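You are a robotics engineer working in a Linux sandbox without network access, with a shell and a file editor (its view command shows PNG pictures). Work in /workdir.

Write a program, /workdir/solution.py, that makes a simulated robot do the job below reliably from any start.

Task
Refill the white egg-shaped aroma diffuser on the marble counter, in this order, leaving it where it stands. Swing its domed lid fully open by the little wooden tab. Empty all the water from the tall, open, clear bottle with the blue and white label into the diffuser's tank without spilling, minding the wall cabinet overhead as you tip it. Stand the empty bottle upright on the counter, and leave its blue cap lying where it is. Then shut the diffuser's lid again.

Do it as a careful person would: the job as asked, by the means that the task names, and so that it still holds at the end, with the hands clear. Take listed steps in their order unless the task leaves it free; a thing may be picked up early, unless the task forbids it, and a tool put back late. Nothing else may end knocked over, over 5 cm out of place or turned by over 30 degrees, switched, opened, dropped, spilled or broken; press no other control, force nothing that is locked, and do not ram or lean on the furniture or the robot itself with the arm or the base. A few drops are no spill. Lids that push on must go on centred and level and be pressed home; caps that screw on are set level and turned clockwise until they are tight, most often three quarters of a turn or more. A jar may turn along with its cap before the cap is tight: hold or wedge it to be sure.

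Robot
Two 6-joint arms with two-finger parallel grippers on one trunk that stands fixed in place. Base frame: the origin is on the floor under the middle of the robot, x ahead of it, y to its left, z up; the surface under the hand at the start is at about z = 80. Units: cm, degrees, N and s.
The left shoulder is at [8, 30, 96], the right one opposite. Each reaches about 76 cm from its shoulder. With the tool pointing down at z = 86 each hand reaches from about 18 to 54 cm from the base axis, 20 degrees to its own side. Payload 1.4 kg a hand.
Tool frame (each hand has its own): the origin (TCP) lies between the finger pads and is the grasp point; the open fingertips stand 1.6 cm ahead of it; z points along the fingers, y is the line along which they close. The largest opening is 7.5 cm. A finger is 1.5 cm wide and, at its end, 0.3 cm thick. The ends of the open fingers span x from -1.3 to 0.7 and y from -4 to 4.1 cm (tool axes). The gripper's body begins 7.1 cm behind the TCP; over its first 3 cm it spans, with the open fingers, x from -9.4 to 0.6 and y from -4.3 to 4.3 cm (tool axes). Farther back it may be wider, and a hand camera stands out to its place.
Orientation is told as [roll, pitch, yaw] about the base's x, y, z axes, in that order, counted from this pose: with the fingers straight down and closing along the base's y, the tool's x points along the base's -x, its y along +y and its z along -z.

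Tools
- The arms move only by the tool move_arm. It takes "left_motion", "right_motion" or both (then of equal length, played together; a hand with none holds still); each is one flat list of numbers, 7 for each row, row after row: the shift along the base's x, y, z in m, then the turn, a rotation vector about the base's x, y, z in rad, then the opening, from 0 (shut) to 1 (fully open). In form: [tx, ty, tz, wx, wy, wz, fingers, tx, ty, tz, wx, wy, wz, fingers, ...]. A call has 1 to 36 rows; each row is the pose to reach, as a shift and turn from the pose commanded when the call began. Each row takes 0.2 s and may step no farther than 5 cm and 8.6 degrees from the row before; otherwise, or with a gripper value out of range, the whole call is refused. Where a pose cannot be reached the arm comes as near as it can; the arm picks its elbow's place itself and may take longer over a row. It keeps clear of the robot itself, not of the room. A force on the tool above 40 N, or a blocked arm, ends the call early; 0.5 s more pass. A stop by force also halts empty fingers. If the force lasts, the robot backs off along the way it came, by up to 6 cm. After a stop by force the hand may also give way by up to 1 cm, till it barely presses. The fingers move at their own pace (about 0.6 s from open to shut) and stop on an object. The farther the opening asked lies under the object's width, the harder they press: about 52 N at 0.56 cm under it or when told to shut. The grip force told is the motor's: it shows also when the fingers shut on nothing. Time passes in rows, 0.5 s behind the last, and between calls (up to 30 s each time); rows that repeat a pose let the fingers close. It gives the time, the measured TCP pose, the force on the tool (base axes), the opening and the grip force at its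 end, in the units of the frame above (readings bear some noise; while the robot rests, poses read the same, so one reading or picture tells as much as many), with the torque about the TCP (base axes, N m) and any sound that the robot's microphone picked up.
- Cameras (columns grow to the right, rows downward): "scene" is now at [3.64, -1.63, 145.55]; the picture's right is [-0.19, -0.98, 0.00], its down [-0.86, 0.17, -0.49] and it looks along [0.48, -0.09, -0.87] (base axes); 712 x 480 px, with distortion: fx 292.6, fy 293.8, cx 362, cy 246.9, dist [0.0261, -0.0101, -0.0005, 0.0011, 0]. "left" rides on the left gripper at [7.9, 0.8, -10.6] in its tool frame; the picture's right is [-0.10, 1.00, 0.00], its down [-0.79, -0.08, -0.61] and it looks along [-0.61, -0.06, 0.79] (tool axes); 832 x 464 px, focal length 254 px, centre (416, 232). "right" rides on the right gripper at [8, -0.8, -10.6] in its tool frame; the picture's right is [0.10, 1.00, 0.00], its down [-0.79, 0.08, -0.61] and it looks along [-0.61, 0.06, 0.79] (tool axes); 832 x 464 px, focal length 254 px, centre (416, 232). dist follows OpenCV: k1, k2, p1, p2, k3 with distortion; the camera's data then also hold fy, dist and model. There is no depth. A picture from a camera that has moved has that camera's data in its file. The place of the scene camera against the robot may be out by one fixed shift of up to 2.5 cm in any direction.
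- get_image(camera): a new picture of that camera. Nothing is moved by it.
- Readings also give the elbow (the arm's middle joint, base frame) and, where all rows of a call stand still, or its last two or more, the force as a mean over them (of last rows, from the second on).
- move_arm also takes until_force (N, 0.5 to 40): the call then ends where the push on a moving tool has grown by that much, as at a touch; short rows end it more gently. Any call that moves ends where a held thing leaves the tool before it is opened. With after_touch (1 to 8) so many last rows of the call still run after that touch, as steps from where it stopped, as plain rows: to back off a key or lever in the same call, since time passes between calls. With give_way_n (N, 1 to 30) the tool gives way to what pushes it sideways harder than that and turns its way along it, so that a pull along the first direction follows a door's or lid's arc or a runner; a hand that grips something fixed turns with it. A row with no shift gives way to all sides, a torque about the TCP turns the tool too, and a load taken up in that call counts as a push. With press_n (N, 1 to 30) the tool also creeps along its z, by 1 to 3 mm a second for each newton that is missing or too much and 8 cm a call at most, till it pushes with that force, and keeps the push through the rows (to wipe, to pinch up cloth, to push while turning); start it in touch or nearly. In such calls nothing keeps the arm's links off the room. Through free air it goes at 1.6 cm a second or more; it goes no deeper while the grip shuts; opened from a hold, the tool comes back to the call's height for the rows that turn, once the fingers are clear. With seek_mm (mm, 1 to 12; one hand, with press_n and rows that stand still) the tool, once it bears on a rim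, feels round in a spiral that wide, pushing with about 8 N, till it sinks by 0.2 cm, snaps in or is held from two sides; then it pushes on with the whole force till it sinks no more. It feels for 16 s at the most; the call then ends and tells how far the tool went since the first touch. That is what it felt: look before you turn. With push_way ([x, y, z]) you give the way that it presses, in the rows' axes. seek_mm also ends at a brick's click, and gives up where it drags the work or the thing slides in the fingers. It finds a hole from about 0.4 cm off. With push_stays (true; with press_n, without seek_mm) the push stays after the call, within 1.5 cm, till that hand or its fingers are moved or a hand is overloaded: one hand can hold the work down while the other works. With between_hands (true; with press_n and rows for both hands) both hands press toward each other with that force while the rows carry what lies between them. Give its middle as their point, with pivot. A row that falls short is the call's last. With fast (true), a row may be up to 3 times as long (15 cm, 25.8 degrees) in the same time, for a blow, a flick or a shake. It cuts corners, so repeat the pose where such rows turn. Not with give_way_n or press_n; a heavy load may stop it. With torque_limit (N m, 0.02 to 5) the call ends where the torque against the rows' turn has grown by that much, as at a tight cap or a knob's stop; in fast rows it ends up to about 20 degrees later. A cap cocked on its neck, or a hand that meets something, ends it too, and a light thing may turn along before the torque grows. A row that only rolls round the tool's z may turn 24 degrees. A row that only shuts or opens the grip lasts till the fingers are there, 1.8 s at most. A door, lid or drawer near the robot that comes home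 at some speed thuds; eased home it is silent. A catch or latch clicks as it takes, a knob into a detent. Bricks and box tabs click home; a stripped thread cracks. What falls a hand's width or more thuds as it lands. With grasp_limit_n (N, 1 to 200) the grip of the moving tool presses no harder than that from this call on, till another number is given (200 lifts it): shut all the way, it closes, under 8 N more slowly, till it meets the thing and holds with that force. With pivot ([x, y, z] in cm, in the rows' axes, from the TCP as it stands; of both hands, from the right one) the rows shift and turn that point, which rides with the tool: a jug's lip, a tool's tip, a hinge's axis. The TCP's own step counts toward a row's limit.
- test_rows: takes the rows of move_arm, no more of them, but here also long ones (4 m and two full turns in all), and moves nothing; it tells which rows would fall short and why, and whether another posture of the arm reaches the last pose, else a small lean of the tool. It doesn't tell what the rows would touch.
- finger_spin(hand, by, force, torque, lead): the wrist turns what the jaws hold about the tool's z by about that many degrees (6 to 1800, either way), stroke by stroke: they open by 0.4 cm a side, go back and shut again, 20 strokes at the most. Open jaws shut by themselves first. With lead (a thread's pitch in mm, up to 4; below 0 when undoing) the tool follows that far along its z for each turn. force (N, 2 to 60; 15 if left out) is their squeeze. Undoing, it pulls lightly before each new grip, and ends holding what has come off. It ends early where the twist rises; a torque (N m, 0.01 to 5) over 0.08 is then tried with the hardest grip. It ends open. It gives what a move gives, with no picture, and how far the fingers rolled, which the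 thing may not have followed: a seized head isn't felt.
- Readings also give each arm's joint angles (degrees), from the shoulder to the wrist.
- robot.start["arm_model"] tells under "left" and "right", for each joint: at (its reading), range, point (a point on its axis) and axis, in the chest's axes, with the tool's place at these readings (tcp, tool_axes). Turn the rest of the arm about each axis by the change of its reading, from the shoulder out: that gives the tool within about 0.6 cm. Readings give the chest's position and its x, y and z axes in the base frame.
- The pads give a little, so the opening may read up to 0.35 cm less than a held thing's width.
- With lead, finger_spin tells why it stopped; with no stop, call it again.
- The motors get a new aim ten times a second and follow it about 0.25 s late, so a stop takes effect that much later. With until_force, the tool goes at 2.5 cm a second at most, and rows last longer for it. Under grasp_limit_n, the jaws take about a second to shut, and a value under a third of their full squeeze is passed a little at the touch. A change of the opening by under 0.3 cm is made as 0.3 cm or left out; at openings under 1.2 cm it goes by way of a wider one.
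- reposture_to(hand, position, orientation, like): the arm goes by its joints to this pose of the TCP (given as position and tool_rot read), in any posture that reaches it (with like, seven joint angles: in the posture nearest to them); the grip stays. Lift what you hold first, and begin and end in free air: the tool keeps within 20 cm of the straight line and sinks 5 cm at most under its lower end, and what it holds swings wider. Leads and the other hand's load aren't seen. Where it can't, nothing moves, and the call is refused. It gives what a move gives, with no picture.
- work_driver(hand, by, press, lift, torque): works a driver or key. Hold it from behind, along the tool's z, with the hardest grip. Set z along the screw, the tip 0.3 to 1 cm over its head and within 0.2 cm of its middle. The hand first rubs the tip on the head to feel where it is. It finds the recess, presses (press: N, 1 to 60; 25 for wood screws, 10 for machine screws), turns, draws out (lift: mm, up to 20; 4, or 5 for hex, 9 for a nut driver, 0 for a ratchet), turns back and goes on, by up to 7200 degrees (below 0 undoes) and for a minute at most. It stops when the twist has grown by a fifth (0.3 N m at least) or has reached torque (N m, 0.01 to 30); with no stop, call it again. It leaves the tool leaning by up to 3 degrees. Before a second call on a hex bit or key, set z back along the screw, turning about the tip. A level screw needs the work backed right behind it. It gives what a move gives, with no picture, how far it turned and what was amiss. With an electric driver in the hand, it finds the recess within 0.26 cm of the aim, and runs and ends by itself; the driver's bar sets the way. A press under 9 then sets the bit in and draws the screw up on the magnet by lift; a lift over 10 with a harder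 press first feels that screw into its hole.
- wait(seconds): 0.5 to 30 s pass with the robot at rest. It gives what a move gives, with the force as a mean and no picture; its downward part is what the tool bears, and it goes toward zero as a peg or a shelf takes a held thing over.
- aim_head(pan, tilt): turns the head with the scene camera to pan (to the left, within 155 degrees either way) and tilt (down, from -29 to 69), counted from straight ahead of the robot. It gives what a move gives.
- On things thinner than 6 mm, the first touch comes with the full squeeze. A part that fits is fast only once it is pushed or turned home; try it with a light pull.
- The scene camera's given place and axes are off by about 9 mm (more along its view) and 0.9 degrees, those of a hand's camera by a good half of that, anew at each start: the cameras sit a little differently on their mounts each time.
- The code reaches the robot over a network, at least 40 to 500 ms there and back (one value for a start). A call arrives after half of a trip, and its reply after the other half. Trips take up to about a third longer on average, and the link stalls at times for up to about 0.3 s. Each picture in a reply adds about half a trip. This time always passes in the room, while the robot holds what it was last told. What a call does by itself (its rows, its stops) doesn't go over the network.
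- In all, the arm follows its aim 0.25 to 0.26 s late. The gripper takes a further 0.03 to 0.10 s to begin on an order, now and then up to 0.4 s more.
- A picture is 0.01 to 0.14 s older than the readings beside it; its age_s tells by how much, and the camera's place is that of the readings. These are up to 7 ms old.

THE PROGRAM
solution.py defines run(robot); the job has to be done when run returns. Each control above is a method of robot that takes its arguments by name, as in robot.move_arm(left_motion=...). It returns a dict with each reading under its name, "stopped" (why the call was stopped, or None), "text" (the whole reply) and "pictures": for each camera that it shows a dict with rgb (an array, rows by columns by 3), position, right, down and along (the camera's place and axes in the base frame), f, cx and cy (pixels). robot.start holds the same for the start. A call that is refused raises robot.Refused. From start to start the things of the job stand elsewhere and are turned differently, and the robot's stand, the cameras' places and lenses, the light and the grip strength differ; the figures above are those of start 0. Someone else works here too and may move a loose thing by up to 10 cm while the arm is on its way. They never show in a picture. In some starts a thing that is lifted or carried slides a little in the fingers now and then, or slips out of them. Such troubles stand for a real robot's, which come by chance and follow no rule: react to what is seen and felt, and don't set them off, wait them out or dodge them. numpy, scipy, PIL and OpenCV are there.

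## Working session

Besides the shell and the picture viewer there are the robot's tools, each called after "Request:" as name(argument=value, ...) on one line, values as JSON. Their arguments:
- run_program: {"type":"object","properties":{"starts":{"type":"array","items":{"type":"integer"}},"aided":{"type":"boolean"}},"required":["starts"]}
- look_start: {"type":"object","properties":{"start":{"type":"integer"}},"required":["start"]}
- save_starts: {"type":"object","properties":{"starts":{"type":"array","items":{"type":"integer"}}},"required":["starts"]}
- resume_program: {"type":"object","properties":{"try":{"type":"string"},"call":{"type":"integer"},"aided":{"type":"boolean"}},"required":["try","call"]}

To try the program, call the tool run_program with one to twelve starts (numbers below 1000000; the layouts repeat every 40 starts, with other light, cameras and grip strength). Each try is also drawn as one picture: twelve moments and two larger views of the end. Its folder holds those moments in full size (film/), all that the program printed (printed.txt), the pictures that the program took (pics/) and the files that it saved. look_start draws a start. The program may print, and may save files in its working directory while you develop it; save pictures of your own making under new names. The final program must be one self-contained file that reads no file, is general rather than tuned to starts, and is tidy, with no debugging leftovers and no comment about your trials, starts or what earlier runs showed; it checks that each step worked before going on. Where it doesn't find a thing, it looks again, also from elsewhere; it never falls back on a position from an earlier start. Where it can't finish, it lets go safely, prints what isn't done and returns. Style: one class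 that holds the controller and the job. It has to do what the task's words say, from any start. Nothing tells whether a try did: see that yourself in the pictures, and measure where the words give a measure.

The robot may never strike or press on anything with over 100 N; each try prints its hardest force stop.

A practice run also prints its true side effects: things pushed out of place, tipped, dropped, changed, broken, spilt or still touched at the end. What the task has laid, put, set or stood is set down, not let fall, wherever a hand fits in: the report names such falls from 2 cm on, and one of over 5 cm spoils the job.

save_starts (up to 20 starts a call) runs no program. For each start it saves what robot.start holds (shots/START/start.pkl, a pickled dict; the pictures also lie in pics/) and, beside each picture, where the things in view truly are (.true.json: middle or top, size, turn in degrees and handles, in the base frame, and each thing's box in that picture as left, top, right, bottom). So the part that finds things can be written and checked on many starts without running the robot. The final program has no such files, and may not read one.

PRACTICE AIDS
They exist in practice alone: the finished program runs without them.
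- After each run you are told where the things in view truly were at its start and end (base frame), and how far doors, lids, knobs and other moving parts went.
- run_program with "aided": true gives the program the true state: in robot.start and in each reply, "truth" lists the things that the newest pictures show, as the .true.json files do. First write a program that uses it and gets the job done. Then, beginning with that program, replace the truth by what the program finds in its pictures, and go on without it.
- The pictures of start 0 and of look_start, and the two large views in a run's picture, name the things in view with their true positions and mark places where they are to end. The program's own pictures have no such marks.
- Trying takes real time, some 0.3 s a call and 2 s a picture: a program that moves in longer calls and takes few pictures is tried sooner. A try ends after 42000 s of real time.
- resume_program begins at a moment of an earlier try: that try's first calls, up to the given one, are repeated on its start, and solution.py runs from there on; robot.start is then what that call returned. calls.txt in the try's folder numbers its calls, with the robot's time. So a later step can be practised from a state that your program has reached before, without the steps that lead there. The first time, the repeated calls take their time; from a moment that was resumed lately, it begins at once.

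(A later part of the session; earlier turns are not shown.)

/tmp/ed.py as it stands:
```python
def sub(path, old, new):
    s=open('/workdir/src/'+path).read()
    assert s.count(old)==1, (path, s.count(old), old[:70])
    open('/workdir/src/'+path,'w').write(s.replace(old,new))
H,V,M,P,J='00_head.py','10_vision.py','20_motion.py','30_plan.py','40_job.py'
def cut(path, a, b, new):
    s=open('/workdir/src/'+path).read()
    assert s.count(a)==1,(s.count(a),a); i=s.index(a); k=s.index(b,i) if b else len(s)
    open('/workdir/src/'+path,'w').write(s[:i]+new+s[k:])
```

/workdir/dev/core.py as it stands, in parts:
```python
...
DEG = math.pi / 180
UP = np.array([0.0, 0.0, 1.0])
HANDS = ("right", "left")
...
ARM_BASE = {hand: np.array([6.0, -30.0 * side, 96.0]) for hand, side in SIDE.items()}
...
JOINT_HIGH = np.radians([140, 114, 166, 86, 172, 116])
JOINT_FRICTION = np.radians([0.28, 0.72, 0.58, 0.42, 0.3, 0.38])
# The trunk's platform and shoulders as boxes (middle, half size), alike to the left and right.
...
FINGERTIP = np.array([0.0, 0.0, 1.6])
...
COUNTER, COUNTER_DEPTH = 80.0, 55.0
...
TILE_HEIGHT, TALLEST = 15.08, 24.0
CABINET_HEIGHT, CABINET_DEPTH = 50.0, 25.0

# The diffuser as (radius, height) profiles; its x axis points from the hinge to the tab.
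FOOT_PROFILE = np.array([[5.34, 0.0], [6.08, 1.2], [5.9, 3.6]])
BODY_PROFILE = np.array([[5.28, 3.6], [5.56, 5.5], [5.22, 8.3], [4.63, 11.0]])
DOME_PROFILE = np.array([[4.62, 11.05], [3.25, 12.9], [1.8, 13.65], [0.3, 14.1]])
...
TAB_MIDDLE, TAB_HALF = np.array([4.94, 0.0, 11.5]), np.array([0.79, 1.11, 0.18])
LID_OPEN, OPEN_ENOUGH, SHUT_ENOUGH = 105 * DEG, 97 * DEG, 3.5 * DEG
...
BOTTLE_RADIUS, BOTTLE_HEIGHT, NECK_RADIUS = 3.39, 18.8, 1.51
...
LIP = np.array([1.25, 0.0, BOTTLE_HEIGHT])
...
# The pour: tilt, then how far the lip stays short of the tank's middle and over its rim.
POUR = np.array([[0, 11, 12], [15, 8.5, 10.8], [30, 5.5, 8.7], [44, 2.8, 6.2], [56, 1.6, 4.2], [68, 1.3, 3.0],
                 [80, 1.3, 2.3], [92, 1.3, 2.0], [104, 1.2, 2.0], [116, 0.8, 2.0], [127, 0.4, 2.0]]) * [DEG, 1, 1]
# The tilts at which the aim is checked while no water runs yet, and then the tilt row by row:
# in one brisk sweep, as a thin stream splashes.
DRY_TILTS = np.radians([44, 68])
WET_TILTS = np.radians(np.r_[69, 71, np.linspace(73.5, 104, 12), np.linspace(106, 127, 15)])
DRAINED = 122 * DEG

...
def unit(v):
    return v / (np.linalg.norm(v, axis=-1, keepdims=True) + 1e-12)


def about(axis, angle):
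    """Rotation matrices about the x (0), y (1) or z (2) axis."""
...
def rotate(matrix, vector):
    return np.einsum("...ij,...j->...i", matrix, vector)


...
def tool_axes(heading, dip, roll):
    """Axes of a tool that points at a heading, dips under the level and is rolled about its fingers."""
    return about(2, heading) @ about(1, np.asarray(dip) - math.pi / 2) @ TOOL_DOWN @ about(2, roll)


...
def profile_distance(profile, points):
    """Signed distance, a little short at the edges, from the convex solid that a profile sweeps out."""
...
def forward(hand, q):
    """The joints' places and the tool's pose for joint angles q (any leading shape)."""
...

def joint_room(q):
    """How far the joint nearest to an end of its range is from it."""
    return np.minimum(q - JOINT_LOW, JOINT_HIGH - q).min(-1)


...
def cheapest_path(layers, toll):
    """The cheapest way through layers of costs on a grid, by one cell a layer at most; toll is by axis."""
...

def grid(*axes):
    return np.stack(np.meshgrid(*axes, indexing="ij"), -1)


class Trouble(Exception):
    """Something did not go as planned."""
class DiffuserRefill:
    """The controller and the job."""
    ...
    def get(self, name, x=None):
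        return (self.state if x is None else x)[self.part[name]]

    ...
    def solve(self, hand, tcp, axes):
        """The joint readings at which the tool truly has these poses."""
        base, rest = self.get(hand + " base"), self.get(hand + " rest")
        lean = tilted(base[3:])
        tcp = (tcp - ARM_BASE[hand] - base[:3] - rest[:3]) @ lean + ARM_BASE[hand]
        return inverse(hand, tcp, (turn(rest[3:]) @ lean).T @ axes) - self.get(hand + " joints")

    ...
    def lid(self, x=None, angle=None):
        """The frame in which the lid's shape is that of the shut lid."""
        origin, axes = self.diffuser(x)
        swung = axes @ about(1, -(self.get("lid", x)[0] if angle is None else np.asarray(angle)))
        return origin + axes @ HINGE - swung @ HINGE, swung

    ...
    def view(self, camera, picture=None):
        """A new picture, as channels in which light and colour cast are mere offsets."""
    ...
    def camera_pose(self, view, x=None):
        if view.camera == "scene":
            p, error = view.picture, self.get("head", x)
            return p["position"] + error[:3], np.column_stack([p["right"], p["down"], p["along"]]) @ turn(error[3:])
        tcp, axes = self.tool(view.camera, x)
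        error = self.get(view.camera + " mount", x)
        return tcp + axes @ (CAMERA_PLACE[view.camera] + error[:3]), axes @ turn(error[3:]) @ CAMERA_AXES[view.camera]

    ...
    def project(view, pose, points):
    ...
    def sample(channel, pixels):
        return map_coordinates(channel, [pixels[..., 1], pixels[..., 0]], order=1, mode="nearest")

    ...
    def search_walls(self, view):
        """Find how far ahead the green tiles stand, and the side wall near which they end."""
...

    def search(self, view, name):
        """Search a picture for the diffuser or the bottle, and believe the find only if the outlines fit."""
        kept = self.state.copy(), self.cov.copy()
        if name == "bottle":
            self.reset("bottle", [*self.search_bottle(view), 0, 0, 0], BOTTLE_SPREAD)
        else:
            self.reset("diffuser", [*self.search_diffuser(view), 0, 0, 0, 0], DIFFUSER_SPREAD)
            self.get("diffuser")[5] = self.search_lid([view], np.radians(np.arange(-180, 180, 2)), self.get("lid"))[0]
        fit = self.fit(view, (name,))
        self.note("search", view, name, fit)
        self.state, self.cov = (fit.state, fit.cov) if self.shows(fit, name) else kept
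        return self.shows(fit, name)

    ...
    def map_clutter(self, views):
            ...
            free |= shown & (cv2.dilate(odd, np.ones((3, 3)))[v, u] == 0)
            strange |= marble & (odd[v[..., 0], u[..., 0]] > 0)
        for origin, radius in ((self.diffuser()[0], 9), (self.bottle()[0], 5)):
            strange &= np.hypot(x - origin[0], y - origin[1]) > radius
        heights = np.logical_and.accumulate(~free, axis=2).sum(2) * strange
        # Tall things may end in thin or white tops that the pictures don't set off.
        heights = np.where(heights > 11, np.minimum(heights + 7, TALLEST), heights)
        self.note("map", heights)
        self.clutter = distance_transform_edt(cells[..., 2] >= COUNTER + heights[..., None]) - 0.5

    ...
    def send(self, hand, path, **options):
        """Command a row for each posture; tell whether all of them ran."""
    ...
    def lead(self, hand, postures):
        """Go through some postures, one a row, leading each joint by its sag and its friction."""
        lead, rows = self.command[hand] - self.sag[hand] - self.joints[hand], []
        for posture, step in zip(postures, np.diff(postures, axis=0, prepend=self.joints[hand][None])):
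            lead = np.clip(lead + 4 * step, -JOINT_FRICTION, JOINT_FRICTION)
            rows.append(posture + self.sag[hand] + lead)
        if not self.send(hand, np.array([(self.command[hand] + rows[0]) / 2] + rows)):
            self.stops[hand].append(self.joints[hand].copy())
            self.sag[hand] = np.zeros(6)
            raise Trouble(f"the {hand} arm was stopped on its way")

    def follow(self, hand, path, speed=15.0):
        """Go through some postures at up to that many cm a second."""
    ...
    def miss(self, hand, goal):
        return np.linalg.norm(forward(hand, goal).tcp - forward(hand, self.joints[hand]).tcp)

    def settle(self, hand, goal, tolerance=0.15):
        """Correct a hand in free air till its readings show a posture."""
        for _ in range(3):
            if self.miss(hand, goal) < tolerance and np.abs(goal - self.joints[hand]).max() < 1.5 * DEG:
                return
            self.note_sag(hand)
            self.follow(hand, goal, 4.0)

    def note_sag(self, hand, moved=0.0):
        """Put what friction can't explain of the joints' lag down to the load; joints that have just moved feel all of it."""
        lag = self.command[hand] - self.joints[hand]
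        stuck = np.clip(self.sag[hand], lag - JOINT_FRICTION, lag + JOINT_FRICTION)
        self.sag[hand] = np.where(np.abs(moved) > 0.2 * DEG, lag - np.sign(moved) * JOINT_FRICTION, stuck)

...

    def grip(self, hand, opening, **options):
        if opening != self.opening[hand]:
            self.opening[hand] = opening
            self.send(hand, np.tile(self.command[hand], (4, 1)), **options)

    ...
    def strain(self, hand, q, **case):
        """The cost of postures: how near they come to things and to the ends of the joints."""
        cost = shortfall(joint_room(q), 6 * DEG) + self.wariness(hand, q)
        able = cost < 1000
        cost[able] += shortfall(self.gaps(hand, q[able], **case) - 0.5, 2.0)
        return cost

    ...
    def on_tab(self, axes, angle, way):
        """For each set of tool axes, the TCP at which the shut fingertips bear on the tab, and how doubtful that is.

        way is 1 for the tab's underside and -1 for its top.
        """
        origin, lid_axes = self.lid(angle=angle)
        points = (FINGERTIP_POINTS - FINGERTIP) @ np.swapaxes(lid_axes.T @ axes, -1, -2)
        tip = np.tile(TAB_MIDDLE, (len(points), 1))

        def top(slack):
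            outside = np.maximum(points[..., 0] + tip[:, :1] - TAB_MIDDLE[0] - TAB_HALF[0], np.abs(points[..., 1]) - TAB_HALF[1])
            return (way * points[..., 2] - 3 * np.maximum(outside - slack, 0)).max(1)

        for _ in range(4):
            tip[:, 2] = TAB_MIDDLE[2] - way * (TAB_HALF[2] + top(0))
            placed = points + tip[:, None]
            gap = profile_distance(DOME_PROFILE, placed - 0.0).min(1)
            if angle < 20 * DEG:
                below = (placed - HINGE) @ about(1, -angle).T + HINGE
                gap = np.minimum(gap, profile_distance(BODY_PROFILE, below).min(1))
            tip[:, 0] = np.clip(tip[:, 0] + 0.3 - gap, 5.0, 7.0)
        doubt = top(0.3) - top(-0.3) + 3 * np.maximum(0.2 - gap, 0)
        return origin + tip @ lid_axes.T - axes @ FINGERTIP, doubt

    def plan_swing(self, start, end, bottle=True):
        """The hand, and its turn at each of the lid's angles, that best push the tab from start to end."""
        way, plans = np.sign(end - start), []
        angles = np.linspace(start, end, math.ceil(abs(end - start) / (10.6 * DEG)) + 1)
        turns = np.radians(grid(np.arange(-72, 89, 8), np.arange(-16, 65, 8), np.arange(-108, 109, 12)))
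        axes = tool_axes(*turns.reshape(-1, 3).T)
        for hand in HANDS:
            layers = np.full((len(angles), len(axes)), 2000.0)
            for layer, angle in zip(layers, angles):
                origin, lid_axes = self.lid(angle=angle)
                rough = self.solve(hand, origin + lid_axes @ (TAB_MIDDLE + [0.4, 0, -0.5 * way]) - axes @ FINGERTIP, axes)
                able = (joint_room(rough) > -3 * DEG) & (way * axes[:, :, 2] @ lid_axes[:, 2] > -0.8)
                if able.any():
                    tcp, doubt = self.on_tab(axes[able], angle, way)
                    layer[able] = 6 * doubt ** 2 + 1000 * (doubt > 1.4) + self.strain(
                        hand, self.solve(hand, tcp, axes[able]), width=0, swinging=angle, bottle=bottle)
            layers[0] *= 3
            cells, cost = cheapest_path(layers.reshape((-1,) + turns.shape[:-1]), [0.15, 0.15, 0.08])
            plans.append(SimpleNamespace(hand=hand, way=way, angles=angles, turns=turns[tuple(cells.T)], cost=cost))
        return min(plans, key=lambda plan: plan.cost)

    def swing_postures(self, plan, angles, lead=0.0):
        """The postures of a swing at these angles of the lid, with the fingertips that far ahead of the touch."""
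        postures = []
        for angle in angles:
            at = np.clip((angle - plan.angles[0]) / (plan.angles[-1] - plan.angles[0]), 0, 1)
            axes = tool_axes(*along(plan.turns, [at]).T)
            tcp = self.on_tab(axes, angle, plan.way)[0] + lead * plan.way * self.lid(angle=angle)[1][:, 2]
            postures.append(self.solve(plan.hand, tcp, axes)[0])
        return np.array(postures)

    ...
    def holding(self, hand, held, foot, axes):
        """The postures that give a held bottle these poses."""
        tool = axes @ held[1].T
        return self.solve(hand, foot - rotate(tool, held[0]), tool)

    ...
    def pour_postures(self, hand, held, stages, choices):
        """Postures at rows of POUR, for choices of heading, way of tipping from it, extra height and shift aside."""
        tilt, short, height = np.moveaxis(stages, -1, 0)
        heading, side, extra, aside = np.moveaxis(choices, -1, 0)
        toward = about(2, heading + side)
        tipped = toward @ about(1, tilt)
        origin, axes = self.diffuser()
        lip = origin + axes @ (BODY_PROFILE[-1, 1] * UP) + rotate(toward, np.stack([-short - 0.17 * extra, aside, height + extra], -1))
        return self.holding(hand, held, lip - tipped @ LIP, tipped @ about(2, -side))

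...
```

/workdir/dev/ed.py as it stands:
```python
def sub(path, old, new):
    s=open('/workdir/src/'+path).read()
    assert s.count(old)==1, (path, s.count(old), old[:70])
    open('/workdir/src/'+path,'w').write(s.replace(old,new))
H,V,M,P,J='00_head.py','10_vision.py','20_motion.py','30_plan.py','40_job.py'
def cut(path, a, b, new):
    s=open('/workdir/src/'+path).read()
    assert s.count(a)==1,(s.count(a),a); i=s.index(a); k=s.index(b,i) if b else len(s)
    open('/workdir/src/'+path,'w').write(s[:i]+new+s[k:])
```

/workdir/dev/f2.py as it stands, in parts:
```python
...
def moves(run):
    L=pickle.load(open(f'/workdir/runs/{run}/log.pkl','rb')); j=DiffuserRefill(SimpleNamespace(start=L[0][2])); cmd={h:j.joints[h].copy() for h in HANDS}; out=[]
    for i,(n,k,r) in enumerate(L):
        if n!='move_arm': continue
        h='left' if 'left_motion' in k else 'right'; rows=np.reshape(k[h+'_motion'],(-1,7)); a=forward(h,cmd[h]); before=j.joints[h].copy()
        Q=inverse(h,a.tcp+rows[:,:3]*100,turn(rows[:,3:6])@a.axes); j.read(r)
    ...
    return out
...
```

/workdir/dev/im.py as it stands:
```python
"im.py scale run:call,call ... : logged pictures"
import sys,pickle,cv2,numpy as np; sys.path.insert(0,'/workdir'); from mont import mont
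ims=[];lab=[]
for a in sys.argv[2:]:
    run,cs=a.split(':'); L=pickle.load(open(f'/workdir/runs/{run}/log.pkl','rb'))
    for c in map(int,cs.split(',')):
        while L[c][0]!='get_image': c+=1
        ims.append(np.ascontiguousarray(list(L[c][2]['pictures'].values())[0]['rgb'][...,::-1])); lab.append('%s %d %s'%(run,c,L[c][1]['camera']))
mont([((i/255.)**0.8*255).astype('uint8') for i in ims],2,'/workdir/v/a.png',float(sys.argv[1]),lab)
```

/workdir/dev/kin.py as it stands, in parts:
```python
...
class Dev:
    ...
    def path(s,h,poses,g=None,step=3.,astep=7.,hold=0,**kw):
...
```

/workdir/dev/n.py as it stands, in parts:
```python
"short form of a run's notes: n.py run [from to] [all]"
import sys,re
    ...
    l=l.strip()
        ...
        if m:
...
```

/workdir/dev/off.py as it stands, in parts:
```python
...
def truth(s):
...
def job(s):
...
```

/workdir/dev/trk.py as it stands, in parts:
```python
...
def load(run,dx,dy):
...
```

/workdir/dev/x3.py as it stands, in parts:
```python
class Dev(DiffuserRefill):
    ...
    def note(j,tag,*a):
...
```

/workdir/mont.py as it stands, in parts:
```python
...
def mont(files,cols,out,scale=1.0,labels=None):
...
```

View /workdir/v/a.png

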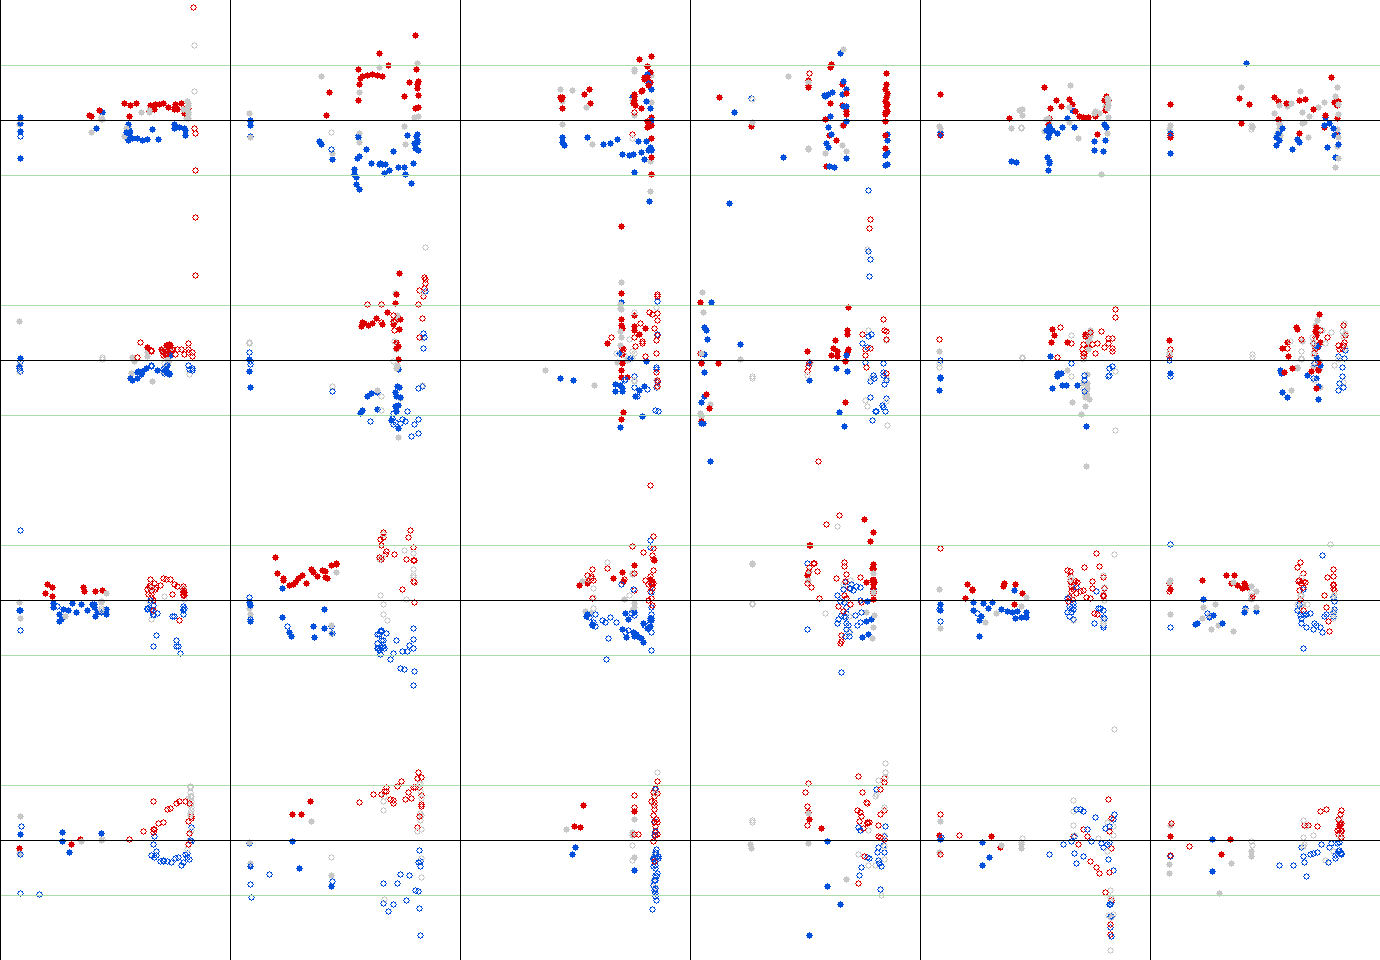

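```bash
cd /workdir && cat > /tmp/t.py <<'EOF'
import sys; sys.path.insert(0,'/workdir/dev')
from f2 import *
for run,a,b in (('021_start26',20,40),('021_start33',33,41)):
  for m in moves(run):
    if a<=m.i<=b: print(m.i,len(m.Q)-1,'q',(m.q/DEG).round(0)[:4],'dcmd',((m.Q[-1]-m.Q[0])/DEG).round(1)[:5],'dq',((m.q-m.q0)/DEG).round(1)[:5],'lag',((m.Q[-1]-m.q)/DEG).round(1)[:5],'F',m.F)
EOF
python3 /tmp/t.py | sed 's/  */ /g; s/\[ /[/g'
```

```text
20 4 q [67. 56. 101. -67.] dcmd [-0.6 -1.3 2.1 -1.2 -1.2] dq [-0.5 -0.5 1.6 -1.1 -0.8] lag [-0.2 -1. 0.3 -0.3 -0.2] F [1. -4.4 -2.9]
21 4 q [67. 56. 101. -66.] dcmd [0.6 -0. -1.2 0.8 0.6] dq [0.3 -0.3 -0.3 0.7 0.2] lag [0.1 -0.7 -0.5 -0.1 0.2] F [-0.5 3.1 -0.5]
22 4 q [67. 56. 100. -67.] dcmd [-0.6 1.4 0.3 -0.8 0. ] dq [-0.3 0.1 -0.3 -0.4 0.3] lag [-0.2 0.7 0.1 -0.6 -0. ] F [-2.1 3.9 2.4]
23 4 q [67. 56. 101. -67.] dcmd [0.4 0.2 0.8 -0.1 -0.6] dq [0.2 0.2 0.6 -0.3 -0.4] lag [0. 0.6 0.3 -0.4 -0.3] F [0.5 -0.9 2.2]
25 6 q [64. 56. 104. -69.] dcmd [-2.8 -2.1 2.6 -1.9 -2.4] dq [-2.6 -0.4 2.6 -1.6 -2.3] lag [-0.2 -1. 0.3 -0.7 -0.3] F [1.1 -4.2 -4.3]
26 4 q [65. 55. 103. -69.] dcmd [0.6 -0.3 -1.2 -0.1 0.2] dq [0.2 -0.5 -0.4 -0.1 -0.2] lag [0.2 -0.7 -0.4 -0.7 0. ] F [0.4 0.1 -3.6]
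27 4 q [65. 55. 103. -69.] dcmd [-0.2 1.4 0.8 0.1 0.4] dq [0.1 0.1 0.1 -0.2 0.4] lag [-0.1 0.7 0.3 -0.4 0. ] F [1.7 -1.9 0.6]
28 4 q [64. 55. 104. -69.] dcmd [-0.4 0.2 0.2 0.8 -0.6] dq [-0.3 0.2 0.3 0.3 -0.4] lag [-0.2 0.7 0.2 0.1 -0.2] F [-0.5 -0.9 2.2]
30 6 q [64. 52. 105. -66.] dcmd [-0.3 -5.4 1.3 2.7 -0.4] dq [-0.3 -3.7 1.6 2.9 -0.6] lag [-0.2 -1. -0.1 -0.2 -0. ] F [1.6 -4.5 -4.6]
31 4 q [65. 52. 104. -66.] dcmd [0.6 -0.2 -1.8 -1.2 1. ] dq [0.3 -0.2 -1.5 -0.6 1. ] lag [0.1 -1. -0.4 -0.8 -0.1] F [0.2 1.6 -2.7]
32 4 q [64. 51. 105. -66.] dcmd [-0.8 -0. 2. 1.1 -1.3] dq [-0.5 -0.3 1.4 0.1 -1.1] lag [-0.2 -0.7 0.3 0.2 -0.3] F [1.2 -2.2 -2.3]
33 7 q [66. 51. 100. -60.] dcmd [2.1 -0.5 -5.7 4.9 7.9] dq [1.7 -0.5 -5. 6. 7.2] lag [0.2 -0.7 -0.5 -0.8 0.4] F [1.3 -2.5 -4.5]
34 6 q [66. 50. 99. -58.] dcmd [-0.7 -1.3 -1.7 2.5 1.8] dq [-0.1 -1.2 -1. 2. 2. ] lag [-0.4 -0.8 -1.2 -0.3 0.3] F [-2. -0.2 -2.6]
35 7 q [64. 51. 97. -67.] dcmd [-1.1 2.8 -1.8 -8.4 -1.4] dq [-1.2 1. -2.2 -8.2 -0.9] lag [-0.3 1. -0.8 -0.4 -0.2] F [-3. 3.9 0.8]
36 5 q [65. 51. 97. -67.] dcmd [0.5 0.4 1.5 1.5 0.8] dq [0.4 0.3 0.1 -0.1 0.5] lag [-0.2 1.1 0.6 1.2 0.1] F [1.1 -2. 0.9]
37 4 q [65. 51. 98. -66.] dcmd [-0.9 0.1 0.2 0.8 -0.9] dq [-0.3 0.1 0.3 0.6 -0.6] lag [-0.9 1.1 0.5 1.4 -0.1] F [-2.1 -1.7 0.2]
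38 7 q [63. 55. 95. -75.] dcmd [-1.5 3.2 -3.7 -10.7 -1.9] dq [-1.7 3.5 -2.7 -9.3 -2.1] lag [-0.7 0.8 -0.5 0.1 0.2] F [-3.8 5.1 2.3]
39 6 q [62. 54. 93. -73.] dcmd [-0.9 -2.1 -1.9 3. 0.9] dq [-1.3 -0.9 -2. 2.7 0.8] lag [-0.3 -0.5 -0.5 0.4 0.3] F [1.6 -0.8 -3.7]
40 7 q [62. 58. 84. -73.] dcmd [0.8 5.1 -8.7 -0.7 6. ] dq [0.5 3.9 -8.7 -0.1 5.7] lag [0. 0.7 -0.5 -0.2 0.5] F [-1.4 5. 2.1]
33 11 q [25. 70. 48. -20.] dcmd [-2.4 0.9 -5.4 5. -9.2] dq [-1.6 1.1 -3.7 4.3 -9. ] lag [0.3 0.6 -0.9 0.5 -1.8] F [-7.5 2. 0.7]
34 5 q [25. 70. 47. -20.] dcmd [-0.2 -1.1 -0.5 -1.5 0.9] dq [-0.1 -0.1 -1. 0. 0.2] lag [0.3 -0.4 -0.4 -0.9 -1.1] F [7.2 -1.4 -2.4]
35 6 q [25. 68. 49. -20.] dcmd [0.4 -3.1 3.3 1.2 -1.2] dq [-0.1 -1.7 1.8 0.1 -1.3] lag [0.8 -1.8 1. 0.1 -1.1] F [9.1 -3.1 -2.5]
36 5 q [25. 67. 50. -20.] dcmd [0.1 -0.9 0.3 0.2 0.8] dq [0.1 -1.5 1.1 0.2 0.4] lag [0.8 -1.3 0.2 0.1 -0.6] F [-1.2 2.8 -0.3]
37 9 q [25. 67. 46. -15.] dcmd [-1. 1.3 -5.5 4.4 -5.7] dq [-0.3 -0.4 -4.7 4.4 -5.1] lag [0.1 0.5 -0.6 0.1 -1.2] F [-9.9 4.2 -0.6]
38 4 q [25. 68. 45. -16.] dcmd [-0.2 1.6 1.6 0. 0. ] dq [-0.2 1. -0.3 -1. -0.1] lag [0.1 1.1 1.3 1.1 -1.1] F [-0.7 0.8 3.1]
39 11 q [25. 65. 47. -12.] dcmd [0.7 -4.1 1. 4.1 -2.6] dq [-0.1 -2.5 1.9 4.5 -2.3] lag [0.9 -0.4 0.4 0.8 -1.4] F [14.5 -5.3 -0.9]
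40 6 q [25. 65. 45. -12.] dcmd [0.2 -0.1 -3.2 -1.2 -0.8] dq [0.3 -0.3 -2.6 0.1 -1. ] lag [0.8 -0.2 -0.3 -0.4 -1.2] F [-5.3 3.2 -1. ]
41 10 q [26. 61. 51. -14.] dcmd [1.1 -4.9 7.6 -1.3 2. ] dq [1. -4.1 6.4 -2.6 1.8] lag [0.8 -0.9 0.9 0.9 -1. ] F [12.9 -5.1 -0.2]
```

```bash
cd /workdir
cat > /tmp/e2.py <<'EOF'
import sys; sys.path.insert(0,'/workdir/dev')
from ed import *
sub(H,'JOINT_FRICTION = np.radians([0.28, 0.72, 0.58, 0.42, 0.3, 0.38])','''# How far friction makes each joint trail its command, and how much more for each cm of reach.
JOINT_FRICTION = np.radians([[0.2, 0, 0.5, 0.33, 0.24, 0.28], [0, 0.019, 0, 0, 0, 0]])''')
sub(H,'''def joint_room(q):''','''def friction(q):
    arm = forward("right", q)
    return JOINT_FRICTION[0] + JOINT_FRICTION[1] * np.linalg.norm((arm.knuckle - arm.shoulder)[:2])


def joint_room(q):''')
sub(H,'''def grid(*axes):''','''def smoothed(points, cost):
    """A path with its corners rounded off as far as that costs little."""
    limit = cost(points) + 0.25
    for _ in range(12):
        rounder = np.vstack([points[0], (points[:-2] + 4 * points[1:-1] + points[2:]) / 6, points[-1]])
        if cost(rounder) > limit:
            break
        points = rounder
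    return points


def grid(*axes):''')
cut(H,'POUR = np.array','# The tilts at','''POUR = np.array([[0, 11, 12], [15, 8.5, 10.8], [30, 5.5, 8.7], [44, 2.8, 6.2], [56, 1.5, 4.2], [68, 1.1, 3.0],
                 [80, 1.1, 2.3], [92, 1.15, 2.0], [104, 1.7, 2.0], [116, 1.0, 2.0], [130, 0.3, 2.0]]) * [DEG, 1, 1]
''')
sub(H,'np.linspace(73.5, 104, 12), np.linspace(106, 127, 15)','np.linspace(73.5, 104, 13), np.linspace(106, 130, 16)')
sub(H,'DRAINED = 122','DRAINED = 124')
sub(M,'''            lead = np.clip(lead + 4 * step, -JOINT_FRICTION, JOINT_FRICTION)
''','''            lead = np.clip(lead + 4 * step, -friction(posture), friction(posture))
''')
sub(M,'''            self.stops[hand].append(self.joints[hand].copy())
            self.sag[hand] = np.zeros(6)
            raise Trouble(f"the {hand} arm was stopped on its way")
''','''            self.give_way(hand)

    def give_way(self, hand):
        """Take the push off an arm that something holds back, and remember where that was."""
        self.stops[hand].append(self.joints[hand].copy())
        self.sag[hand] = np.zeros(6)
        self.send(hand, np.linspace(self.command[hand], self.joints[hand], 5)[1:])
        raise Trouble(f"the {hand} arm was held back on its way")
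''')
sub(M,'def settle(self, hand, goal, tolerance=0.15)','def settle(self, hand, goal, tolerance=0.2)')
cut(M,'    def note_sag','    def grip(','''    def note_sag(self, hand, limit=3.5):
        """Put what friction can't explain of the joints' lag down to the load, up to a limit in cm."""
        q = self.joints[hand]
        self.sag[hand] = np.clip(self.sag[hand], self.command[hand] - q - friction(q), self.command[hand] - q + friction(q))
        if self.miss(hand, q + self.sag[hand]) > limit:
            self.give_way(hand)

    def push(self, hand, path, tries):
        """Follow a short path against a resistance, pushing harder as long as the hand stays behind."""
        goal = forward(hand, path[-1]).tcp
        way = unit(goal - forward(hand, path[0]).tcp)
        for _ in range(tries):
            self.follow(hand, path, 4.0)
            path = path[-1:]
            self.note("push", hand, 0, path[0])
            if (goal - forward(hand, self.joints[hand]).tcp) @ way < 0.8:
                break
            self.note_sag(hand, 6.0)
        self.sag[hand] = np.zeros(6)

''')
sub(P,'''            gap = profile_distance(DOME_PROFILE, placed - 0.0).min(1)''','''            gap = profile_distance(DOME_PROFILE, placed).min(1)''')
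sub(P,'''tip[:, 0] + 0.3 - gap, 5.0, 7.0)
        doubt = top(0.3) - top(-0.3) + 3 * np.maximum(0.2 - gap, 0)''','''tip[:, 0] + 0.15 - gap, 4.4, 7.0)
        doubt = top(0.15) - top(-0.6) + 3 * np.maximum(0.05 - gap, 0)''')
cut(P,'    def plan_swing','    def swing_postures','''    def swing_costs(self, hand, axes, angle, way, bottle):
        """What it costs to push the tab, at one angle of the lid, with each of some sets of tool axes."""
        origin, lid_axes = self.lid(angle=angle)
        rough = self.solve(hand, origin + lid_axes @ (TAB_MIDDLE + [0.2, 0, -0.5 * way]) - axes @ FINGERTIP, axes)
        able = (joint_room(rough) > -3 * DEG) & (way * axes[:, :, 2] @ lid_axes[:, 2] > -0.8)
        costs = np.full(len(axes), 2000.0)
        if able.any():
            tcp, doubt = self.on_tab(axes[able], angle, way)
            costs[able] = (3 * doubt ** 2 + 1000 * (doubt > 2.2) + (np.linalg.norm(tcp - ARM_BASE[hand], axis=1) / 70) ** 3
                           + self.strain(hand, self.solve(hand, tcp, axes[able]), width=0, swinging=angle, bottle=bottle))
        return costs

    def plan_swing(self, start, end, bottle=True):
        """The hand, and its turn at each of the lid's angles, that best push the tab from start to end."""
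        way, plans = np.sign(end - start), []
        angles = np.linspace(start, end, math.ceil(abs(end - start) / (10.6 * DEG)) + 1)
        choices = np.radians(grid(np.arange(-72, 89, 8), np.arange(-16, 65, 8), np.arange(-108, 109, 12)))
        axes = tool_axes(*choices.reshape(-1, 3).T)
        for hand in HANDS:
            layers = np.array([self.swing_costs(hand, axes, angle, way, bottle) for angle in angles])
            cells, cost = cheapest_path(layers.reshape((-1,) + choices.shape[:-1]), [0.4, 0.4, 0.15])
            plans.append((cost, hand, choices[tuple(cells.T)]))
        cost, hand, turns = min(plans)
        turns = smoothed(turns, lambda turns: np.mean(
            [self.swing_costs(hand, tool_axes(*one[:, None]), angle, way, bottle) for one, angle in zip(turns, angles)]))
        return SimpleNamespace(hand=hand, way=way, angles=angles, turns=turns, cost=cost)

''')
cut(P,'        lip = origin + axes @','','''        # The stream carries the farther, the longer it falls.
        offset = np.stack([-short * np.sqrt(1 + extra / height), aside, height + extra], -1)
        lip = origin + axes @ (BODY_PROFILE[-1, 1] * UP) + rotate(toward, offset)
        return self.holding(hand, held, lip - tipped @ LIP, tipped @ about(2, -side))

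    def plan_pour(self, hand, held):
        """The best way for this hand to tip the bottle over the open tank."""
        def costs(stage, choices):
            risk = 0.9 * choices[..., 2] + 1.2 * choices[..., 3] ** 2 + 0.8 * np.cos(choices[..., 1]) ** 2
            return risk * (1 if stage[0] > 75 * DEG else 0.1) + self.strain(
                hand, self.pour_postures(hand, held, stage, choices), width=2 * BOTTLE_RADIUS, held=held, angle=LID_OPEN)

        choices = grid(np.radians(np.arange(-80, 81, 10)), np.radians(np.arange(-100, 101, 10)),
                       [0, 1, 2.2, 4, 6], [-1.6, -0.8, 0, 0.8, 1.6])
        cells, cost = cheapest_path(np.array([costs(stage, choices) for stage in POUR]), [0.4, 0.4, 0.1, 0.2])
        path = smoothed(choices[tuple(cells.T)], lambda path: np.mean([costs(stage, one[None]) for stage, one in zip(POUR, path)]))
        return SimpleNamespace(choices=path, cost=cost)
''')
sub(V,'''        self.clutter = distance_transform_edt(cells[..., 2] >= COUNTER + heights[..., None]) - 0.5''','''        plugs = ((cells[..., 0] > wall - PLUG_DEPTH) & (np.abs(cells[..., 2] - COUNTER - SOCKET_HEIGHT) < 4)
                 & self.search_sockets(views[0], y[0])[:, None])
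        self.clutter = distance_transform_edt((cells[..., 2] >= COUNTER + heights[..., None]) & ~plugs) - 0.5''')
sub(V,'''    def search(self, view, name):''','''    def search_sockets(self, view, ys):
        """For some places along the wall, whether a white socket plate is set in the warm paint there."""
        heights = COUNTER + SOCKET_HEIGHT + np.array([2.6, 8])
        pixels = self.project(view, self.camera_pose(view), grid(self.get("wall") - 0.3, ys, heights)[0])
        plate, paint = self.sample(view.warmth, pixels).T
        cool = (np.median(paint[ys > self.side_wall]) - plate > 0.14) & (ys > self.side_wall + 3)
        return np.convolve(cool, np.ones(7), "same") > 2.5

    def search(self, view, name):''')
sub(H,'''CABINET_HEIGHT, CABINET_DEPTH = 50.0, 25.0
''','''CABINET_HEIGHT, CABINET_DEPTH = 50.0, 25.0
SOCKET_HEIGHT, PLUG_DEPTH = 22.0, 4.6
''')
EOF
python3 /tmp/e2.py && ./build.sh dev/x_common.py dev/x3.py && cat > dev/w1.py <<'EOF'
from off import *
ims=[]
for s in list(range(0,40,4))+['021_start22','021_start9','021_start26','021_start33']:
    if isinstance(s,int): j,st=job(s); v=j.view('scene',st['pictures']['scene']); n=s
    else: L=pickle.load(open(f'/workdir/runs/{s}/log.pkl','rb')); j=DiffuserRefill(SimpleNamespace(start=L[0][2])); v=j.view('scene',L[10][2]['pictures']['scene']); n=int(s[9:])
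    m=np.array(truth(n)['distilled water bottle cap']['centre'][:2])-[33,-20]
    j.search_walls(v); ys=np.arange(-62,50.); k=j.search_sockets(v,ys); print(s,m,j.get('wall')-m[0],ys[1:][np.diff(k)]-m[1])
    px=j.project(v,j.camera_pose(v),grid(j.get('wall')-0.3,np.arange(50,-62,-.1)+m[1],np.arange(112,94,-.25))[0]).astype('float32').transpose(1,0,2)
    ims.append(cv2.remap(v.picture['rgb'][...,::-1].copy(),px[...,0].copy(),px[...,1].copy(),1))
mont(ims[::2],1,'/workdir/v/a.png')
EOF
python3 dev/w1.py
```

```text
0 [0. 0.] [80.6] [-2. 13. 26.]
4 [0. 0.] [82.2] [ 1. 16. 34. 36.]
8 [-5.  5.] [79.6] [ 1. 15.]
12 [0. 0.] [79.4] [ 2. 23. 29.]
16 [-5.  0.] [77.6] [ 2. 17.]
20 [0. 0.] [81.] [-2. 13.]
24 [-5.  0.] [78.] [-1. 14. 38.]
28 [-5.  5.] [77.2] [-1. 13. 39.]
32 [0. 0.] [81.8] [ 1. 16.]
36 [0. 0.] [77.4] [-1. 14. 28. 36. 40.]
021_start22 [0. 0.] [77.8] [-1. 14.]
021_start9 [-5. -5.] [79.6] [-1.]
021_start26 [-5.  5.] [79.2] [ 0. 14.]
021_start33 [-5.  5.] [79.2] [-1. 14.]
```

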